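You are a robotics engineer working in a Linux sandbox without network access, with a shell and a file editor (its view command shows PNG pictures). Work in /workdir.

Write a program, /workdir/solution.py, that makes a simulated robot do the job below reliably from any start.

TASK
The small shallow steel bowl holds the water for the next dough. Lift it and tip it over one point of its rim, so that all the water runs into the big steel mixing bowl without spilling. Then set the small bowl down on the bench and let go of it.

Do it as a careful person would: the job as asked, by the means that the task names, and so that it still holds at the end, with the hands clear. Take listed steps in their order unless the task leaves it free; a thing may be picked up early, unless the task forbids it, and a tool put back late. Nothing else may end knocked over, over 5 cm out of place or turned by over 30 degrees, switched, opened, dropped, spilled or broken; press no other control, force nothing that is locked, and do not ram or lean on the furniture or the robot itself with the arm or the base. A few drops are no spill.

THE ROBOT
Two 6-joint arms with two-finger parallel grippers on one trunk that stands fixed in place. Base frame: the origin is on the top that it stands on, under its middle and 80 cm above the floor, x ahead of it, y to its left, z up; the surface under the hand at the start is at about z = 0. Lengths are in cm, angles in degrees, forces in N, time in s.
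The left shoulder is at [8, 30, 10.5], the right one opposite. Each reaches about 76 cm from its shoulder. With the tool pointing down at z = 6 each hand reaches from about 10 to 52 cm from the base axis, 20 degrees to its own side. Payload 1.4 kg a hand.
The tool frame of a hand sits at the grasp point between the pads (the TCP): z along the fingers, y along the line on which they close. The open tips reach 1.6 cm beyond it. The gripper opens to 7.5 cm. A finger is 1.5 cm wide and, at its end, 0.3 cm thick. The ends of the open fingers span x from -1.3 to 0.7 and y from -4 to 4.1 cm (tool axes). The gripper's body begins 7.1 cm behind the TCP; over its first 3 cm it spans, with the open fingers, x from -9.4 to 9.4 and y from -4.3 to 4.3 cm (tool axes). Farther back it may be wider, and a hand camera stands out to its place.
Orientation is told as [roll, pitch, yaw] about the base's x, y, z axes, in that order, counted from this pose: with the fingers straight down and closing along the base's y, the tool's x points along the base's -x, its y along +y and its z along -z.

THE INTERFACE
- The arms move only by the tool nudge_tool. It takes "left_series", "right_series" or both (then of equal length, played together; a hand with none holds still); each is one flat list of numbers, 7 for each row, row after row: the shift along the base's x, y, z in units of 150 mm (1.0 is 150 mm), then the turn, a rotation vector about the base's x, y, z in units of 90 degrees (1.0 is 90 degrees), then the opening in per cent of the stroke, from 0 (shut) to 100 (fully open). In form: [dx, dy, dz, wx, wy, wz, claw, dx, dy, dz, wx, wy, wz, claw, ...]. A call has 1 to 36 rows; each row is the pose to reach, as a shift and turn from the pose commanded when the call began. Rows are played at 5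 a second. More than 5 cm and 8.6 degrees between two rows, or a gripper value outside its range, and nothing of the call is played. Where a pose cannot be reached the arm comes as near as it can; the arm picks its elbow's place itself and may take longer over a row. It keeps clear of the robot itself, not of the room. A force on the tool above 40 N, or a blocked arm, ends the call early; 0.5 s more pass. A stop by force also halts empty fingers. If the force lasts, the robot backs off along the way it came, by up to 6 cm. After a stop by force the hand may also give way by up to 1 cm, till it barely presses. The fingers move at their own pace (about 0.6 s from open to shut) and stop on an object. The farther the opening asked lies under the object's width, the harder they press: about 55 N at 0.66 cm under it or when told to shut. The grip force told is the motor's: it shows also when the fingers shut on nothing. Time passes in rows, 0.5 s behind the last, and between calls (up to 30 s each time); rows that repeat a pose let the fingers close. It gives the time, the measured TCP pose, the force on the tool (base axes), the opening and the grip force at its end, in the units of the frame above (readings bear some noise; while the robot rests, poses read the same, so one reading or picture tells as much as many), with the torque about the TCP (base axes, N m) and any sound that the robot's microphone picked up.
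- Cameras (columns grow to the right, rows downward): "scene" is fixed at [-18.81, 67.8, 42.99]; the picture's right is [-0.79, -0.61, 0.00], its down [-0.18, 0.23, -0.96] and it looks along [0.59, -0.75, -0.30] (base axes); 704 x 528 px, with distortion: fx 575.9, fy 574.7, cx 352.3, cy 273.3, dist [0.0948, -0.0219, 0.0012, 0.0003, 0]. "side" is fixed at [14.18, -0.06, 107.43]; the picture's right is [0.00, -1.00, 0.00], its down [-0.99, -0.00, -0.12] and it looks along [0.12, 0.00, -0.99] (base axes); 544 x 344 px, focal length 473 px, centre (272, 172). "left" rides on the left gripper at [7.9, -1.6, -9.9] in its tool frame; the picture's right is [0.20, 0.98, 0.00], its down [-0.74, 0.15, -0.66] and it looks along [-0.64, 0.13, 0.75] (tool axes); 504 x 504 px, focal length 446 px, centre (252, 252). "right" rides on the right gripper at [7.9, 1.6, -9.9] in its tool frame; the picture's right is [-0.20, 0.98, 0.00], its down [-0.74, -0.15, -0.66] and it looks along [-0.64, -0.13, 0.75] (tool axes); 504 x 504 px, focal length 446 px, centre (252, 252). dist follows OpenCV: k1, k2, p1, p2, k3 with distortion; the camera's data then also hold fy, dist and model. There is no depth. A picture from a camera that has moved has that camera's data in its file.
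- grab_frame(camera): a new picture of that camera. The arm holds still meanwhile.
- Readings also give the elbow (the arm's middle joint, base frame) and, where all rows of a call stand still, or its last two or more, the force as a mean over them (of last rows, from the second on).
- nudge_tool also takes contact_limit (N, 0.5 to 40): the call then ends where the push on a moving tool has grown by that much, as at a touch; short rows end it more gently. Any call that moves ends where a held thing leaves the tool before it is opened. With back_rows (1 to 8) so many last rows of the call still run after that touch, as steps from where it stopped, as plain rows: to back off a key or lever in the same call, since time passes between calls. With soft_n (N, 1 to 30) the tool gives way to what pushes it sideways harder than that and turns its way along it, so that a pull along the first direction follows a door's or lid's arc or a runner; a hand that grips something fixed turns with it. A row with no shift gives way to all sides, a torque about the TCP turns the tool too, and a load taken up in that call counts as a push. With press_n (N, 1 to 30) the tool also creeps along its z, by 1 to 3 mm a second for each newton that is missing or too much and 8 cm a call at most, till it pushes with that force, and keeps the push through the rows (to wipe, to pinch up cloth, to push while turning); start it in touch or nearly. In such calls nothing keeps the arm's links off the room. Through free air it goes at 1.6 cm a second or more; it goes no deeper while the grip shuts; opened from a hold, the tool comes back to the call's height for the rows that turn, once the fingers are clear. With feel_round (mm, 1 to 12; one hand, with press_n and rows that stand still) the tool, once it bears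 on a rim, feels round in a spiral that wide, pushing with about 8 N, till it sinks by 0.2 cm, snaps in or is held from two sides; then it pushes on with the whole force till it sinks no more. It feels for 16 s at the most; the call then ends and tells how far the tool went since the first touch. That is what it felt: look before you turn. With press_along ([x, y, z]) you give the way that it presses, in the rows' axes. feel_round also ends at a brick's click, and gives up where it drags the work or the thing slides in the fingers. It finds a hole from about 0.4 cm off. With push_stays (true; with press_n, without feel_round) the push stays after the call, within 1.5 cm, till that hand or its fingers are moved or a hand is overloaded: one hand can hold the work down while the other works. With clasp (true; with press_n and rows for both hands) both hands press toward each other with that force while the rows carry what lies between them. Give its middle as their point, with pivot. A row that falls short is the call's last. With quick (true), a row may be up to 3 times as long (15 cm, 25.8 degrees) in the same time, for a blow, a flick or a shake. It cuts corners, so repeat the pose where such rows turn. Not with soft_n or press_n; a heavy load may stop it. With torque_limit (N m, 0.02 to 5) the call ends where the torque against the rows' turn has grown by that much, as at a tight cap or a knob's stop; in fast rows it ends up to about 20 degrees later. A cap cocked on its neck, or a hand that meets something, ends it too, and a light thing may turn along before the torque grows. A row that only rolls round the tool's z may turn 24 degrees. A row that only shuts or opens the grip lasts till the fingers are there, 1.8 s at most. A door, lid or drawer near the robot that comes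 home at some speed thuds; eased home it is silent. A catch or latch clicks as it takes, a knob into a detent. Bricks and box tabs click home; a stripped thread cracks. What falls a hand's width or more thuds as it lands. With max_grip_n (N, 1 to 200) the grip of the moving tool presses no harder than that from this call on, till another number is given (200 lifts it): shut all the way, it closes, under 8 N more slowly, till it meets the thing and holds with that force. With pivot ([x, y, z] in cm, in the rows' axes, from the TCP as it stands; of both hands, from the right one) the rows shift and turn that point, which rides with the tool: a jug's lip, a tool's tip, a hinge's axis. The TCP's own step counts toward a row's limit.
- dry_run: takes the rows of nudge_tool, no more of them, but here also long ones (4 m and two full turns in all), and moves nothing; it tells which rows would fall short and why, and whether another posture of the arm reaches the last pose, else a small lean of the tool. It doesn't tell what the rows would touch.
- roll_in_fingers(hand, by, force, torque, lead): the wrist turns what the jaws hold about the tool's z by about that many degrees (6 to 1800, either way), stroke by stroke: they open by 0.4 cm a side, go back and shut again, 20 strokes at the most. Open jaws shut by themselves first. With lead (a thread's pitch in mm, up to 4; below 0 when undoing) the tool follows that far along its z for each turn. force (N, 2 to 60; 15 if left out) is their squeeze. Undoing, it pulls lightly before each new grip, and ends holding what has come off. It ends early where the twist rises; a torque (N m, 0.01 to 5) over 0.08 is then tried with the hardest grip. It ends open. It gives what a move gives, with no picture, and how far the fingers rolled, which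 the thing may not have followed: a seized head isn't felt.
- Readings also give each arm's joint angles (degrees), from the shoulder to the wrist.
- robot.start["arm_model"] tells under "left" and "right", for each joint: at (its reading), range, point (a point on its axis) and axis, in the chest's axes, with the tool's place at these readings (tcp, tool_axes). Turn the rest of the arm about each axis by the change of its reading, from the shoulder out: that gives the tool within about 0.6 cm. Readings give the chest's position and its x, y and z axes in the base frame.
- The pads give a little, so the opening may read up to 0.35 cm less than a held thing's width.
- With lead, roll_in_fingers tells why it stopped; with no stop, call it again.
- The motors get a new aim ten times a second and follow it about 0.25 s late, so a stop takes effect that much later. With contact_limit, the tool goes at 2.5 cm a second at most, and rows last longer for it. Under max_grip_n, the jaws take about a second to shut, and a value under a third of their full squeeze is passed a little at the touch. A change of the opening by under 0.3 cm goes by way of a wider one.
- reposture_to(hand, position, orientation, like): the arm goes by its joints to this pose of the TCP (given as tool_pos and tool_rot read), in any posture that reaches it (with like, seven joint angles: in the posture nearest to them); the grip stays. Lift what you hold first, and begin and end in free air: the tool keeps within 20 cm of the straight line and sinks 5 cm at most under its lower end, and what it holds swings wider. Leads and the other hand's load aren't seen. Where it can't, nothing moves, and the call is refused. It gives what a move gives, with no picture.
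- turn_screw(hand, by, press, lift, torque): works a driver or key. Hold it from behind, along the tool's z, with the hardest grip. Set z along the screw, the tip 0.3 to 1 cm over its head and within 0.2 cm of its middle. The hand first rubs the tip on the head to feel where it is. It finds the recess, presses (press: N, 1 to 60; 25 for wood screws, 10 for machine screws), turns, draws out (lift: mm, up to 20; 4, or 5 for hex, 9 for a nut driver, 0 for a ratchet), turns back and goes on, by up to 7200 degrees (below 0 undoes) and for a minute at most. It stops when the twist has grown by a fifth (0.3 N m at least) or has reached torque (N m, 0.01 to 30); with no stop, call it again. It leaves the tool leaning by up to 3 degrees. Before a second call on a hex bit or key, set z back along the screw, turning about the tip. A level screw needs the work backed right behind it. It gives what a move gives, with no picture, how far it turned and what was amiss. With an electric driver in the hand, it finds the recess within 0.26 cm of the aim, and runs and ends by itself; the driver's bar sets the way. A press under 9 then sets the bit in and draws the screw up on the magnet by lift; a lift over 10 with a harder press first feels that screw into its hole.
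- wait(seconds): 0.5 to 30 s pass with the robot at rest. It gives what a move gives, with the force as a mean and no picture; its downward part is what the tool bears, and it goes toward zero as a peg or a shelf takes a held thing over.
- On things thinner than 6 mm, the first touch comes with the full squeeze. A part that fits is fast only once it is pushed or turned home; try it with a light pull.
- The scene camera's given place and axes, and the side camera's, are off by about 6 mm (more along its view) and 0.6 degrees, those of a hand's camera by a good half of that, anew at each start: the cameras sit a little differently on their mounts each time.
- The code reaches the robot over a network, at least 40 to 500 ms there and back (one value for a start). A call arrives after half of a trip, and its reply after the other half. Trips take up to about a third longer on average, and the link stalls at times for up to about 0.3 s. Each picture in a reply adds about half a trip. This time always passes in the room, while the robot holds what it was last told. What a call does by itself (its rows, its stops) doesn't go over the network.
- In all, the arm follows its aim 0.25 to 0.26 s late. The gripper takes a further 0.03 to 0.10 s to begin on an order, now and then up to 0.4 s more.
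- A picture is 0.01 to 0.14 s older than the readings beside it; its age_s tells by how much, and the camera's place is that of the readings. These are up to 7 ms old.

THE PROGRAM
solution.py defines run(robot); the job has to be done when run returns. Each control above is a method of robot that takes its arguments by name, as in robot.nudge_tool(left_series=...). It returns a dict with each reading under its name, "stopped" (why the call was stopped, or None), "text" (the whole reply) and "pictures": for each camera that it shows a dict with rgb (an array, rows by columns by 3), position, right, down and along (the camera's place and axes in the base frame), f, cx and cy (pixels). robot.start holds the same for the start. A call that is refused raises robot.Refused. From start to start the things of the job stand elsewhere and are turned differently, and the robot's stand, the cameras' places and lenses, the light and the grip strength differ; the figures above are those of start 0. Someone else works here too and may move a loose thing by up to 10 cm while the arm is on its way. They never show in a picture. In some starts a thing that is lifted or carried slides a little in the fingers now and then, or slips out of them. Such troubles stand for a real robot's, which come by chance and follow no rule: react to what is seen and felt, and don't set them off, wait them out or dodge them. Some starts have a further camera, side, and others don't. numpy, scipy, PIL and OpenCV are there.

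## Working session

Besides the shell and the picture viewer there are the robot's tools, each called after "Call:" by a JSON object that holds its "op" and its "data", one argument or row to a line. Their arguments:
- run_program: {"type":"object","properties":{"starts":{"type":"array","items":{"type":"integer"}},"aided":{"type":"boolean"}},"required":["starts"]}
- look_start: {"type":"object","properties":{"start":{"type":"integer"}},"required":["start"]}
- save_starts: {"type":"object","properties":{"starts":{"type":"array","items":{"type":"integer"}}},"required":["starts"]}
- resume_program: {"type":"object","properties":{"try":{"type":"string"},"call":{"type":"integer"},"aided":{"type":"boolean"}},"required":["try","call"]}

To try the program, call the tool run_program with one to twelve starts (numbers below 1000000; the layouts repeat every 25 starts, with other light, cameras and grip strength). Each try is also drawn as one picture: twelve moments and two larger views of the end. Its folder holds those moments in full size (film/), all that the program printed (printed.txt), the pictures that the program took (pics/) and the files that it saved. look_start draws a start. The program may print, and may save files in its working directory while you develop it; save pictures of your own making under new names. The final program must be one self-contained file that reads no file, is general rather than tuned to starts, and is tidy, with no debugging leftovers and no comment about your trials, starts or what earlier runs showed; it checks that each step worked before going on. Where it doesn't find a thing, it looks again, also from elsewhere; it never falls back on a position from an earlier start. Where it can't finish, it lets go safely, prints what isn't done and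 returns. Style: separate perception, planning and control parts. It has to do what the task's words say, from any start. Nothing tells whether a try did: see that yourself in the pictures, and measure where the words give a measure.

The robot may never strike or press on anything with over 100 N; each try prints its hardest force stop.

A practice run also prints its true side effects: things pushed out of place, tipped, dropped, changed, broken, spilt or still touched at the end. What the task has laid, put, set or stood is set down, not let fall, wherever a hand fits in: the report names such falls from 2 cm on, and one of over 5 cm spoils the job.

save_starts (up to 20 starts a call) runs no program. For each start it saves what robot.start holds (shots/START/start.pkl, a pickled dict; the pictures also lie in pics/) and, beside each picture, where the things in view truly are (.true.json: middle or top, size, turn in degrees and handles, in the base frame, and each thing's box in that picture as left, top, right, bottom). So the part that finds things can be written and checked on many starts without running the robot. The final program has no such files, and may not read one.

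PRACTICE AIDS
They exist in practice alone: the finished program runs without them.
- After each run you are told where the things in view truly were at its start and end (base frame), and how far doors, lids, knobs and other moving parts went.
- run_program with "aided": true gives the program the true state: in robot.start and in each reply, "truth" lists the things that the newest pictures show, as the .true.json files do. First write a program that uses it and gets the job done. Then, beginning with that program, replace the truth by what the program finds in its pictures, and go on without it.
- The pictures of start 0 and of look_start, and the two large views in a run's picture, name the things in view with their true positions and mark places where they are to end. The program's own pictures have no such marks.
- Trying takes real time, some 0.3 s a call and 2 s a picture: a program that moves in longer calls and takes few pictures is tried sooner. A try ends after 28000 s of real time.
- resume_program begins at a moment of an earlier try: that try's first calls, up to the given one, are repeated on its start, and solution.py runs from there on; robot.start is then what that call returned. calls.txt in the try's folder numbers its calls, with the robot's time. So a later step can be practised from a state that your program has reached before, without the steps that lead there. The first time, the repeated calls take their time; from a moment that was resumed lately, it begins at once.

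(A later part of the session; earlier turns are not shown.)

Call:
{"op": "run_program", "data": {
  "starts": [3,7,19,9,11,12],
  "aided": true
}}

```text
start 3: the program ran to its end; ended at 81 s after 38 calls; force stops 0; side effects: none; picture: runs/010_start3/film.png
truly, at the start (base frame, cm): small steel bowl middle [30.6, 29.1, 2.1], turned 13.0 degrees; steel mixing bowl middle [27.5, -7.0, 6.3], turned 151.0 degrees; open bag of flour middle [53.0, -43.0, 9.4], turned -98.0 degrees; sunflower oil bottle middle [59.0, 35.0, 13.7], turned -80.0 degrees; sponge middle [21.0, -37.0, 1.6]; lid middle [59.0, 35.0, 26.8], turned -80.0 degrees; bread bags box middle [41.0, 62.0, 12.0], turned -94.0 degrees; dial middle [19.0, 55.0, 4.8], turned to 0.0 degrees (shut 0.0, open 355.0)
truly, at the end (base frame, cm): small steel bowl middle [30.8, 29.4, 2.1], turned 10.0 degrees; steel mixing bowl middle [27.5, -7.0, 6.3], turned 151.0 degrees; sponge middle [21.0, -37.0, 1.6]; open bag of flour middle [53.0, -43.0, 9.4], turned -98.0 degrees; lid middle [59.0, 35.0, 26.8], turned -80.0 degrees; sunflower oil bottle middle [59.0, 35.0, 13.7], turned -80.0 degrees; bread bags box middle [41.0, 62.0, 12.0], turned -94.0 degrees; dial middle [19.0, 55.0, 4.8], turned to 0.0 degrees (shut 0.0, open 355.0); kitchen timer middle [19.0, 55.0, 1.7], turned -90.0 degrees
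truly, parts that move: dial turns from 0 (shut) to 355 (open) degrees: 0 at the start, 0 to 0 on the way, 0 at the end
2.38, 25.01, 2.75] gap 0.66 F [1.8, -2.1, -0.3]  
      [15 t31] [32.45, 24.75, 5.54] gap 0.66 F [-1.7, 1.9, -1.1]  
      [16 pic left] [('small', [30.8, 28.9, 4.8], 1), ('steel', [27.5, -7.0, 6.3], 0)]
  held 0.44 shift [0.08 0.   0.01] rot [-1.05 -0.38  1.1 ]
      [17 t35] [28.37, 26.18, 19.46] gap 0.6 F [-0.2, 0.3, -3.2]  
      [18 pic left] [('small', [31.3, 29.4, 19.3], 4), ('steel', [27.5, -7.0, 6.3], 0)]
  held 0.4 shift [ 0.04  0.   -0.16] rot [-3.55  1.3   1.1 ]
  Pour(spot=array([28.48, -6.62,  0.  ]), heading=np.float64(-165.40124974722346), swivel=np.float64(30.0), lip_side=np.float64(20.0))
      [20 t41] [19.26, -10.35, 19.9] gap 0.6 F [-0.3, 4.0, -4.3]  
      [21 pic left] [('small', [22.9, -10.1, 18.9], 2), ('steel', [27.5, -7.0, 6.3], 0)]
  held 0.35 shift [-0.01  0.   -0.07] rot [-0.95 -0.14 -2.56]
      [22 pic side] [('small', [22.9, -10.1, 18.9], 2), ('steel', [27.5, -7.0, 6.3], 0)]
  survey side mixing bowl rim [27.42 -7.68 13.08] [ 0. -0.  1.] 0.90
      [23 t50] [27.1, -5.24, 24.36] gap 0.53 F [1.0, -0.9, 1.0]  
      [24 t52] [27.1, -5.24, 24.35] gap 0.53 F [0.2, -0.8, 0.3]  
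      [25 pic left] [('small', [26.9, -7.0, 20.3], 94), ('steel', [27.5, -7.0, 6.3], 0)]
  held 0.42 shift [-0.05 -0.   -0.25] rot [-2.18  1.62 -1.59]
      [26 t57] [18.82, -10.69, 20.0] gap 0.53 F [1.0, 1.6, -0.8]  
      [27 t62] [28.65, 26.16, 19.92] gap 0.43 F [0.9, -1.5, 1.5]  
      [28 pic left] [('small', [31.6, 29.6, 19.5], 4), ('steel', [27.5, -7.0, 6.3], 0)]
  held 0.4 shift [ 0.04 -0.   -0.62] rot [-3.43  2.78 -0.29]
      [29 t65] [32.11, 24.73, 6.17] gap 0.43 F [0.3, 0.8, -0.2]  
      [30 pic left] [('small', [30.6, 29.2, 4.9], 1), ('steel', [27.5, -7.0, 6.3], 0)]
  held 0.4 shift [ 0.03  0.   -0.63] rot [-3.41  2.88 -0.48]
      [31 t68] [32.33, 24.8, 3.26] gap 0.43 F [-0.1, -0.1, 2.4]  
      [32 t72] [32.39, 24.91, 3.21] gap 2.83 F [-1.6, 0.7, -0.7]  
      [33 t75] [32.82, 23.1, 7.36] gap 2.83 F [-1.9, 1.2, -0.7]  
      [34 t78] [31.03, 26.38, 10.61] gap 2.83 F [0.0, -0.5, -1.3]  
      [35 pic left] [('small', [30.8, 29.4, 2.1], 0), ('steel', [27.5, -7.0, 6.3], 0)]
  standing small bowl rim [30.92 29.86  3.79] [0.01 0.01 1.  ] 0.69
      [36 t81] [35.99, 30.13, 32.7] gap 2.83 F [0.8, -1.3, -1.9]  
Done: the water is poured and the small bowl stands on the bench.
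      [37 pic side] [('small', [30.8, 29.4, 2.1], 0), ('steel', [27.5, -7.0, 6.3], 0)]
      [38 pic scene] [('small', [30.8, 29.4, 2.1], 0), ('steel', [27.5, -7.0, 6.3], 0)]

start 7: the program ran to its end; ended at 190 s after 95 calls; force stops 0; side effects: none; picture: runs/010_start7/film.png
truly, at the start (base frame, cm): small steel bowl middle [21.6, 24.9, 2.1], turned -54.0 degrees; steel mixing bowl middle [25.4, -6.9, 6.3], turned -160.0 degrees; open bag of flour middle [53.0, -43.0, 9.4], turned -98.0 degrees; sunflower oil bottle middle [59.0, 35.0, 13.7], turned -80.0 degrees; sponge middle [21.0, -37.0, 1.6]; lid middle [59.0, 35.0, 26.8], turned -80.0 degrees; bread bags box middle [41.0, 62.0, 12.0], turned -94.0 degrees; dial middle [19.0, 55.0, 4.8], turned to 0.0 degrees (shut 0.0, open 355.0); kitchen timer middle [19.0, 55.0, 1.7], turned -90.0 degrees
truly, at the end (base frame, cm): small steel bowl middle [22.2, 25.4, 2.1], turned -60.0 degrees; steel mixing bowl middle [25.4, -6.9, 6.3], turned -160.0 degrees; sponge middle [21.0, -37.0, 1.6]; lid middle [59.0, 35.0, 26.8], turned -80.0 degrees; open bag of flour middle [53.0, -43.0, 9.4], turned -98.0 degrees; sunflower oil bottle middle [59.0, 35.0, 13.7], turned -80.0 degrees; bread bags box middle [41.0, 62.0, 12.0], turned -94.0 degrees; dial middle [19.0, 55.0, 4.8], turned to 0.0 degrees (shut 0.0, open 355.0); kitchen timer middle [19.0, 55.0, 1.7], turned -90.0 degrees
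truly, parts that move: dial turns from 0 (shut) to 355 (open) degrees: 0 at the start, 0 to 0 on the way, 0 at the end
2] gap 0.27 F [-1.3, 1.6, 2.0]  
      [72 t141] [20.48, 19.38, 6.23] gap 0.27 F [0.2, 0.0, -3.2]  
      [73 pic left] [('small', [22.0, 25.3, 5.0], 3), ('steel', [25.4, -6.9, 6.3], 0)]
  held 0.5 shift [ 0.05  0.   -0.44] rot [-1.13  3.03  1.95]
      [74 t145] [26.97, 17.78, 20.07] gap 0.26 F [-1.4, 1.0, -3.7]  
      [75 pic left] [('small', [30.9, 21.5, 18.0], 4), ('steel', [25.4, -6.9, 6.3], 0)]
  held 0.56 shift [ 0.05  0.   -0.57] rot [3.68 3.34 0.18]
  Pour(spot=array([25.79, -5.35,  0.  ]), heading=np.float64(-182.85696684916485), swivel=np.float64(60.0), lip_side=np.float64(20.0))
      [77 t149] [15.59, -6.28, 20.25] gap 0.26 F [0.0, -1.6, 0.9]  
      [78 pic left] [('small', [21.1, -6.1, 17.6], 3), ('steel', [25.4, -6.9, 6.3], 0)]
  held 0.55 shift [ 0.02  0.   -0.6 ] rot [ 4.04  3.41 -0.42]
      [79 pic side] [('small', [21.1, -6.1, 17.6], 3), ('steel', [25.4, -6.9, 6.3], 0)]
  survey side mixing bowl rim [24.63 -6.27 13.65] [-0. -0.  1.] 0.72
      [80 t158] [24.3, -3.77, 24.33] gap 0.24 F [0.0, 0.2, 0.9]  
      [81 t160] [24.32, -3.75, 24.35] gap 0.24 F [1.6, -1.5, -1.0]  
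      [82 pic left] [('small', [26.5, -6.3, 18.3], 99), ('steel', [25.4, -6.9, 6.3], 0)]
  held 0.56 shift [ 0.04  0.   -0.61] rot [ 5.71  3.59 -0.18]
      [83 t166] [15.37, -6.35, 20.44] gap 0.25 F [1.0, -4.8, 2.5]  
      [84 t170] [26.16, 18.61, 20.4] gap 0.24 F [0.4, -1.7, 2.4]  
      [85 pic left] [('small', [30.8, 21.1, 18.2], 2), ('steel', [25.4, -6.9, 6.3], 0)]
  held 0.54 shift [ 0.03  0.   -0.64] rot [ 6.    3.58 -0.66]
      [86 t173] [20.42, 19.45, 6.58] gap 0.24 F [-0.6, 1.9, -1.1]  
      [87 pic left] [('small', [21.9, 25.4, 4.9], 0), ('steel', [25.4, -6.9, 6.3], 0)]
  held 0.61 shift [ 0.04  0.   -0.64] rot [ 5.85  3.65 -0.53]
      [88 t177] [20.65, 19.53, 3.67] gap 0.25 F [-0.2, -4.1, 9.0]  
      [89 t181] [20.76, 19.58, 3.46] gap 2.85 F [1.2, -0.8, 0.8]  
      [90 t184] [20.49, 17.83, 7.55] gap 2.85 F [0.0, 1.8, -1.5]  
      [91 t186] [19.92, 21.34, 10.98] gap 2.85 F [-2.1, 0.9, -1.1]  
      [92 pic left] [('small', [22.2, 25.4, 2.1], 0), ('steel', [25.4, -6.9, 6.3], 0)]
  standing small bowl rim [21.9  24.92  3.86] [ 0.   -0.01  1.  ] 0.85
      [93 t190] [35.91, 30.18, 32.79] gap 2.85 F [0.3, -1.9, 2.3]  
Done: the water is poured and the small bowl stands on the bench.
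      [94 pic side] [('small', [22.2, 25.4, 2.1], 0), ('steel', [25.4, -6.9, 6.3], 0)]
      [95 pic scene] [('small', [22.2, 25.4, 2.1], 0), ('steel', [25.4, -6.9, 6.3], 0)]

start 19: the program ran to its end; ended at 158 s after 67 calls; force stops 0; side effects: none; picture: runs/010_start19/film.png
truly, at the start (base frame, cm): small steel bowl middle [24.0, 41.6, 2.1], turned -148.0 degrees; steel mixing bowl middle [26.6, 0.0, 6.3], turned -62.0 degrees; dial middle [19.0, 65.0, 4.8], turned to 0.0 degrees (shut 0.0, open 355.0); kitchen timer middle [19.0, 65.0, 1.7], turned -90.0 degrees; open bag of flour middle [53.0, -33.0, 9.4], turned -98.0 degrees; sponge middle [21.0, -27.0, 1.6]; bread bags box middle [41.0, 72.0, 12.0], turned -94.0 degrees; sunflower oil bottle middle [59.0, 45.0, 13.7], turned -80.0 degrees
truly, at the end (base frame, cm): small steel bowl middle [24.0, 42.2, 2.1], turned -156.0 degrees; steel mixing bowl middle [26.6, 0.0, 6.3], turned -62.0 degrees; open bag of flour middle [53.0, -33.0, 9.4], turned -98.0 degrees; sponge middle [21.0, -27.0, 1.6]; lid middle [59.0, 45.0, 26.8], turned -80.0 degrees; sunflower oil bottle middle [59.0, 45.0, 13.7], turned -80.0 degrees
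truly, parts that move: dial turns from 0 (shut) to 355 (open) degrees: 0 at the start, 0 to 0 on the way, 0 at the end
.14, 38.53, 2.67] gap 0.63 F [1.9, 0.4, 1.8]  
      [44 t105] [27.4, 38.19, 5.34] gap 0.6 F [-0.7, 0.4, -3.6]  
      [45 pic left] [('small', [24.3, 41.6, 4.4], 2), ('steel', [26.6, 0.0, 6.3], 0)]
  held 0.45 shift [-0.1   0.   -0.16] rot [ 0.62 -1.36  0.36]
      [46 t108] [28.36, 39.73, 19.72] gap 0.6 F [-1.7, -1.0, -2.5]  
      [47 pic left] [('small', [26.9, 44.3, 19.1], 1), ('steel', [26.6, 0.0, 6.3], 0)]
  held 0.49 shift [ 0.08  0.   -0.12] rot [ 0.62 -1.02 -0.27]
  Pour(spot=array([28.33,  1.67,  0.  ]), heading=np.float64(-159.0474038634532), swivel=np.float64(30.0), lip_side=np.float64(20.0))
      [49 t115] [19.45, -3.34, 19.75] gap 0.6 F [0.0, 0.7, -1.8]  
      [50 pic left] [('small', [23.2, -1.8, 19.0], 3), ('steel', [26.6, 0.0, 6.3], 0)]
  held 0.47 shift [ 0.04  0.   -0.13] rot [ 0.56 -1.15 -0.03]
      [51 pic side] [('small', [23.2, -1.8, 19.0], 3), ('steel', [26.6, 0.0, 6.3], 0)]
  survey side mixing bowl rim [27.36  0.5  12.35] [ 0. -0.  1.] 0.90
      [52 t124] [26.88, 3.2, 24.39] gap 0.53 F [-0.3, -0.2, -1.1]  
      [53 t126] [26.87, 3.2, 24.38] gap 0.53 F [-1.0, 0.7, -0.3]  
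      [54 pic left] [('small', [27.7, 1.1, 20.3], 97), ('steel', [26.6, 0.0, 6.3], 0)]
  held 0.43 shift [ 0.03  0.   -0.14] rot [ 0.24 -0.48 -0.02]
      [55 t132] [19.32, -3.46, 19.98] gap 0.53 F [-0.3, 4.2, -3.9]  
      [56 t137] [28.63, 39.7, 19.72] gap 0.19 F [1.3, -1.2, 0.5]  
      [57 pic left] [('small', [27.3, 44.7, 19.1], 7), ('steel', [26.6, 0.0, 6.3], 0)]
  held 0.51 shift [ 0.07  0.   -0.56] rot [ 3.86  3.52 -0.07]
      [58 t140] [26.97, 38.59, 6.31] gap 0.19 F [0.5, -0.3, 0.0]  
      [59 pic left] [('small', [23.8, 42.3, 5.2], 1), ('steel', [26.6, 0.0, 6.3], 0)]
  held 0.53 shift [ 0.03  0.   -0.59] rot [3.85 3.68 0.05]
      [60 t143] [27.18, 38.51, 3.2] gap 0.19 F [0.6, 0.1, 6.8]  
      [61 t148] [27.26, 38.55, 3.07] gap 2.77 F [-1.4, 1.2, -0.8]  
      [62 t151] [28.46, 37.26, 7.02] gap 2.77 F [0.0, 0.5, -1.8]  
      [63 t153] [25.24, 39.21, 10.57] gap 2.77 F [-2.7, -0.2, -1.1]  
      [64 pic left] [('small', [24.0, 42.2, 2.1], 0), ('steel', [26.6, 0.0, 6.3], 0)]
  standing small bowl rim [23.82 42.11  3.7 ] [-0.01  0.02  1.  ] 0.72
      [65 t157] [35.83, 30.04, 32.86] gap 2.77 F [1.1, -1.1, 2.9]  
Done: the water is poured and the small bowl stands on the bench.
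      [66 pic side] [('small', [24.0, 42.2, 2.1], 0), ('steel', [26.6, 0.0, 6.3], 0)]
      [67 pic scene] [('small', [24.0, 42.2, 2.1], 0), ('steel', [26.6, 0.0, 6.3], 0)]

start 9: the program ran to its end; ended at 86 s after 40 calls; force stops 0; side effects: none; picture: runs/010_start9/film.png
truly, at the start (base frame, cm): small steel bowl middle [23.3, 35.4, 2.1], turned 131.0 degrees; steel mixing bowl middle [35.8, 2.5, 6.3], turned -57.0 degrees; open bag of flour middle [53.0, -33.0, 9.4], turned -98.0 degrees; sponge middle [21.0, -27.0, 1.6]; sunflower oil bottle middle [59.0, 45.0, 13.7], turned -80.0 degrees; dial middle [19.0, 65.0, 4.8], turned to 0.0 degrees (shut 0.0, open 355.0); bread bags box middle [41.0, 72.0, 12.0], turned -94.0 degrees; kitchen timer middle [19.0, 65.0, 1.7], turned -90.0 degrees
truly, at the end (base frame, cm): small steel bowl middle [23.3, 35.1, 2.1], turned 133.0 degrees; steel mixing bowl middle [35.8, 2.5, 6.3], turned -57.0 degrees; open bag of flour middle [53.0, -33.0, 9.4], turned -98.0 degrees; sponge middle [21.0, -27.0, 1.6]; sunflower oil bottle middle [59.0, 45.0, 13.7], turned -80.0 degrees
truly, parts that move: dial turns from 0 (shut) to 355 (open) degrees: 0 at the start, 0 to 0 on the way, 0 at the end
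16 t32] [24.77, 30.97, 2.71] gap 0.74 F [-1.9, 0.5, 0.6]  
      [17 t35] [24.89, 30.19, 5.29] gap 0.74 F [1.0, 0.9, -3.4]  
      [18 pic left] [('small', [23.5, 34.9, 4.5], 3), ('steel', [35.8, 2.5, 6.3], 0)]
  held 0.49 shift [-0.  -0.   0.1] rot [ 0.28 -2.06 -2.46]
      [19 t39] [35.84, 33.83, 19.47] gap 0.74 F [0.5, -1.5, -1.8]  
      [20 pic left] [('small', [34.9, 38.3, 18.8], 1), ('steel', [35.8, 2.5, 6.3], 0)]
  held 0.45 shift [ 0.1  -0.    0.14] rot [-0.47 -1.86 -1.67]
  Pour(spot=array([36.93,  3.61,  0.  ]), heading=np.float64(-177.57907949081553), swivel=np.float64(60.0), lip_side=np.float64(20.0))
      [22 t45] [26.75, 2.14, 19.25] gap 0.74 F [-0.1, 0.0, -2.1]  
      [23 pic left] [('small', [31.8, 2.0, 18.1], 2), ('steel', [35.8, 2.5, 6.3], 0)]
  held 0.31 shift [ 0.08 -0.    0.1 ] rot [-0.74 -1.89 -1.52]
      [24 pic side] [('small', [31.8, 2.0, 18.1], 2), ('steel', [35.8, 2.5, 6.3], 0)]
  survey side mixing bowl rim [35.8   2.59 12.91] [-0. -0.  1.] 0.81
      [25 t54] [35.33, 4.12, 24.65] gap 0.75 F [0.8, -0.8, 0.7]  
      [26 t56] [35.33, 4.12, 24.63] gap 0.75 F [-0.1, -1.0, -0.1]  
      [27 pic left] [('small', [37.5, 2.4, 19.6], 100), ('steel', [35.8, 2.5, 6.3], 0)]
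  held 0.46 shift [-0.03 -0.    0.2 ] rot [-1.21 -2.85  0.05]
      [28 t62] [26.93, 1.98, 19.41] gap 0.71 F [1.2, -0.1, -0.6]  
      [29 t66] [35.94, 33.58, 19.48] gap 0.71 F [-2.0, 0.8, -2.1]  
      [30 pic left] [('small', [35.2, 38.2, 18.9], 1), ('steel', [35.8, 2.5, 6.3], 0)]
  held 0.42 shift [ 0.1  -0.    0.15] rot [-0.36 -2.47 -0.18]
      [31 t70] [24.74, 30.87, 5.7] gap 0.71 F [0.4, 0.1, -0.2]  
      [32 pic left] [('small', [23.3, 35.6, 5.2], 0), ('steel', [35.8, 2.5, 6.3], 0)]
  held 0.57 shift [-0.06 -0.    0.01] rot [ 1.54 -2.52 -3.35]
      [33 t73] [25.0, 30.45, 2.59] gap 0.71 F [0.6, -0.1, 1.3]  
      [34 t77] [24.93, 30.59, 2.5] gap 2.86 F [0.3, -0.2, 1.0]  
      [35 t80] [25.6, 28.99, 6.71] gap 2.86 F [-1.1, 1.8, -1.3]  
      [36 t82] [23.42, 31.88, 10.57] gap 2.86 F [0.3, -1.2, -1.2]  
      [37 pic left] [('small', [23.3, 35.1, 2.1], 0), ('steel', [35.8, 2.5, 6.3], 0)]
  standing small bowl rim [23.15 35.22  3.66] [ 0.01 -0.01  1.  ] 0.72
      [38 t86] [35.94, 30.07, 32.94] gap 2.86 F [1.6, -1.3, 3.1]  
Done: the water is poured and the small bowl stands on the bench.
      [39 pic side] [('small', [23.3, 35.1, 2.1], 0), ('steel', [35.8, 2.5, 6.3], 0)]
      [40 pic scene] [('small', [23.3, 35.1, 2.1], 0), ('steel', [35.8, 2.5, 6.3], 0)]

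start 11: the program ran to its end; ended at 81 s after 36 calls; force stops 0; side effects: steel bowl tipped; picture: runs/010_start11/film.png
truly, at the start (base frame, cm): small steel bowl middle [25.6, 31.3, 2.1], turned 126.0 degrees; steel mixing bowl middle [36.8, -7.7, 6.3], turned 53.0 degrees; open bag of flour middle [53.0, -43.0, 9.4], turned -98.0 degrees; sunflower oil bottle middle [59.0, 35.0, 13.7], turned -80.0 degrees; sponge middle [21.0, -37.0, 1.6]; lid middle [59.0, 35.0, 26.8], turned -80.0 degrees; dial middle [19.0, 55.0, 4.8], turned to 0.0 degrees (shut 0.0, open 355.0); kitchen timer middle [19.0, 55.0, 1.7], turned -90.0 degrees
truly, at the end (base frame, cm): small steel bowl middle [14.7, 26.9, 2.1], turned 98.0 degrees; steel mixing bowl middle [36.8, -7.7, 6.3], turned 53.0 degrees; sponge middle [21.0, -37.0, 1.6]; open bag of flour middle [53.0, -43.0, 9.4], turned -98.0 degrees; lid middle [59.0, 35.0, 26.8], turned -80.0 degrees; sunflower oil bottle middle [59.0, 35.0, 13.7], turned -80.0 degrees; bread bags box middle [41.0, 62.0, 12.0], turned -94.0 degrees; dial middle [19.0, 55.0, 4.8], turned to 0.0 degrees (shut 0.0, open 355.0); kitchen timer middle [19.0, 55.0, 1.7], turned -90.0 degrees
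truly, parts that move: dial turns from 0 (shut) to 355 (open) degrees: 0 at the start, 0 to 0 on the way, 0 at the end
     [18 pic left] [('small', [25.6, 31.1, 4.7], 2), ('steel', [36.8, -7.7, 6.3], 0)]
  held 0.46 shift [ 0.07 -0.    0.12] rot [-1.18 -1.46  0.57]
      [19 t42] [30.26, 27.71, 19.55] gap 0.69 F [-1.2, -0.5, -3.3]  
      [20 pic left] [('small', [31.5, 31.8, 19.2], 1), ('steel', [36.8, -7.7, 6.3], 0)]
  held 0.3 shift [ 0.02 -0.    0.21] rot [-0.44 -3.12 -0.06]
      [21 pic left] [('small', [31.5, 31.8, 19.2], 1), ('steel', [36.8, -7.7, 6.3], 0)]
  held 0.3 shift [ 0.04 -0.    0.23] rot [-0.66 -3.09  0.31]
  Pour(spot=array([37.49, -6.22,  0.  ]), heading=np.float64(-170.80569914998784), swivel=np.float64(30.0), lip_side=np.float64(20.0))
      [23 t49] [27.87, -9.14, 19.28] gap 0.54 F [-1.6, 3.9, -3.4]  
      [24 pic left] [('small', [32.2, -9.3, 18.6], 6), ('steel', [36.8, -7.7, 6.3], 0)]
  held 0.34 shift [-0.02 -0.   -0.05] rot [ 0.12  0.25 -0.81]
      [25 pic side] [('small', [32.2, -9.3, 18.6], 6), ('steel', [36.8, -7.7, 6.3], 0)]
  survey side mixing bowl rim [36.31 -7.17 12.35] [-0.  0.  1.] 0.87
      [26 t59] [36.32, -4.77, 24.74] gap 0.45 F [-0.1, -0.3, 0.8]  
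      [27 t61] [36.32, -4.76, 24.72] gap 0.45 F [-0.6, -0.4, 1.1]  
      [28 pic left] [('small', [36.6, -7.0, 20.3], 93), ('steel', [36.8, -7.7, 6.3], 0)]
  held 0.41 shift [ 0.  -0.  -0.3] rot [-0.43  3.62 -0.3 ]
      [29 t67] [27.65, -9.25, 19.76] gap 0.48 F [2.4, -4.1, 2.6]  
      [30 t72] [26.62, 26.89, 20.05] gap 0.0 F [0.7, 0.1, -0.3] stopped in row 18 (left hand): the held thing left the tool; the commanded pose is now the measured one ['heard: thud', 'stopped in row 18 (left hand): the held thing left the tool; the commanded pose is now the measured one']
Trouble: the left arm was stopped (stopped in row 18 (left hand): the held thing left the tool; the commanded pose is now the measured one).
      [31 t76] [26.62, 26.89, 20.06] gap 2.81 F [0.0, 0.8, -0.2]  
      [32 pic left] [('small', [14.7, 26.9, 2.1], 180), ('steel', [36.8, -7.7, 6.3], 0)]
  standing small bowl rim [31.04 29.08  4.11] [-0. -0.  1.] 0.06
      [33 t79] [35.89, 30.15, 32.94] gap 2.81 F [-0.9, -1.4, -3.1]  
      [34 pic side] [('small', [14.7, 26.9, 2.1], 180), ('steel', [36.8, -7.7, 6.3], 0)]
  survey side small bowl rim [14.51 26.5   2.86] [-0.  0.  1.] 0.92
Done: the water is poured and the small bowl stands on the bench.
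      [35 pic side] [('small', [14.7, 26.9, 2.1], 180), ('steel', [36.8, -7.7, 6.3], 0)]
      [36 pic scene] [('small', [14.7, 26.9, 2.1], 180), ('steel', [36.8, -7.7, 6.3], 0)]

start 12: the program ran to its end; ended at 88 s after 40 calls; force stops 0; side effects: none; picture: runs/010_start12/film.png
truly, at the start (base frame, cm): small steel bowl middle [38.0, 34.4, 2.1], turned 136.0 degrees; steel mixing bowl middle [21.1, -2.7, 6.3], turned 172.0 degrees; open bag of flour middle [53.0, -33.0, 9.4], turned -98.0 degrees; sponge middle [21.0, -27.0, 1.6]; sunflower oil bottle middle [59.0, 45.0, 13.7], turned -80.0 degrees
truly, at the end (base frame, cm): small steel bowl middle [38.4, 34.4, 2.1], turned 140.0 degrees; steel mixing bowl middle [21.1, -2.7, 6.3], turned 172.0 degrees; open bag of flour middle [53.0, -33.0, 9.4], turned -98.0 degrees; sponge middle [21.0, -27.0, 1.6]; sunflower oil bottle middle [59.0, 45.0, 13.7], turned -80.0 degrees
4.4, 4.6], 2), ('steel', [21.1, -2.7, 6.3], 0)]
  held 0.31 shift [-0.08  0.    0.02] rot [ 1.16 -1.76 -2.07]
      [18 t39] [35.87, 37.26, 19.54] gap 0.37 F [-0.8, -0.2, -3.0]  
      [19 pic left] [('small', [39.9, 34.9, 19.5], 6), ('steel', [21.1, -2.7, 6.3], 0)]
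  held 0.39 shift [ 0.08 -0.   -0.52] rot [ 0.29  4.27 -1.5 ]
  not in reach Pour(spot=array([20.09, -2.58,  0.  ]), heading=np.float64(40.71513263013634), swivel=np.float64(-90.0), lip_side=np.float64(-0.0))
  Pour(spot=array([20.08, -2.45,  0.  ]), heading=np.float64(25.71513263013634), swivel=np.float64(-60.0), lip_side=np.float64(-0.0))
      [22 t46] [29.67, 2.61, 20.25] gap 0.37 F [-1.3, 0.7, -2.1]  
      [23 pic left] [('small', [25.3, -1.1, 18.8], 3), ('steel', [21.1, -2.7, 6.3], 0)]
  held 0.44 shift [ 0.01 -0.   -0.57] rot [-0.15  4.44 -0.85]
      [24 pic side] [('small', [25.3, -1.1, 18.8], 3), ('steel', [21.1, -2.7, 6.3], 0)]
  survey side mixing bowl rim [21.52 -2.33 13.23] [-0.  0.  1.] 0.78
      [25 t55] [19.06, -1.62, 24.63] gap 0.35 F [0.5, -1.1, 1.4]  
      [26 t57] [19.06, -1.62, 24.62] gap 0.35 F [-0.2, -1.6, 0.6]  
      [27 pic left] [('small', [19.1, -3.6, 20.4], 101), ('steel', [21.1, -2.7, 6.3], 0)]
  held 0.44 shift [ 0.01  0.   -0.55] rot [ 0.36  5.28 -1.14]
      [28 t63] [29.55, 2.42, 20.53] gap 0.35 F [-1.2, 0.0, -1.4]  
      [29 t67] [38.84, 38.94, 20.16] gap 0.35 F [-0.9, -0.2, -1.0]  
      [30 pic left] [('small', [40.0, 34.7, 19.2], 3), ('steel', [21.1, -2.7, 6.3], 0)]
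  held 0.47 shift [ 0.06  0.   -0.52] rot [ 0.08  4.87 -0.91]
      [31 t71] [34.55, 37.36, 5.47] gap 0.35 F [4.0, 2.3, 0.0]  
      [32 pic left] [('small', [38.1, 34.3, 4.8], 1), ('steel', [21.1, -2.7, 6.3], 0)]
  held 0.48 shift [ 0.06 -0.   -0.52] rot [ 0.01  4.87 -0.86]
      [33 t74] [34.82, 37.52, 2.65] gap 0.35 F [-0.4, 0.2, 4.6]  
      [34 t78] [34.91, 37.49, 2.52] gap 2.8 F [1.7, 0.5, -0.1]  
      [35 t81] [33.87, 38.93, 6.68] gap 2.8 F [-0.3, -0.7, -1.3]  
      [36 t84] [35.27, 35.64, 9.9] gap 2.8 F [-2.5, 0.7, -1.4]  
      [37 pic left] [('small', [38.4, 34.4, 2.1], 0), ('steel', [21.1, -2.7, 6.3], 0)]
  standing small bowl rim [38.45 33.52  3.35] [-0.    0.02  1.  ] 0.67
      [38 t87] [35.87, 29.76, 32.85] gap 2.8 F [-1.3, 1.8, -3.0]  
Done: the water is poured and the small bowl stands on the bench.
      [39 pic side] [('small', [38.4, 34.4, 2.1], 0), ('steel', [21.1, -2.7, 6.3], 0)]
      [40 pic scene] [('small', [38.4, 34.4, 2.1], 0), ('steel', [21.1, -2.7, 6.3], 0)]
```

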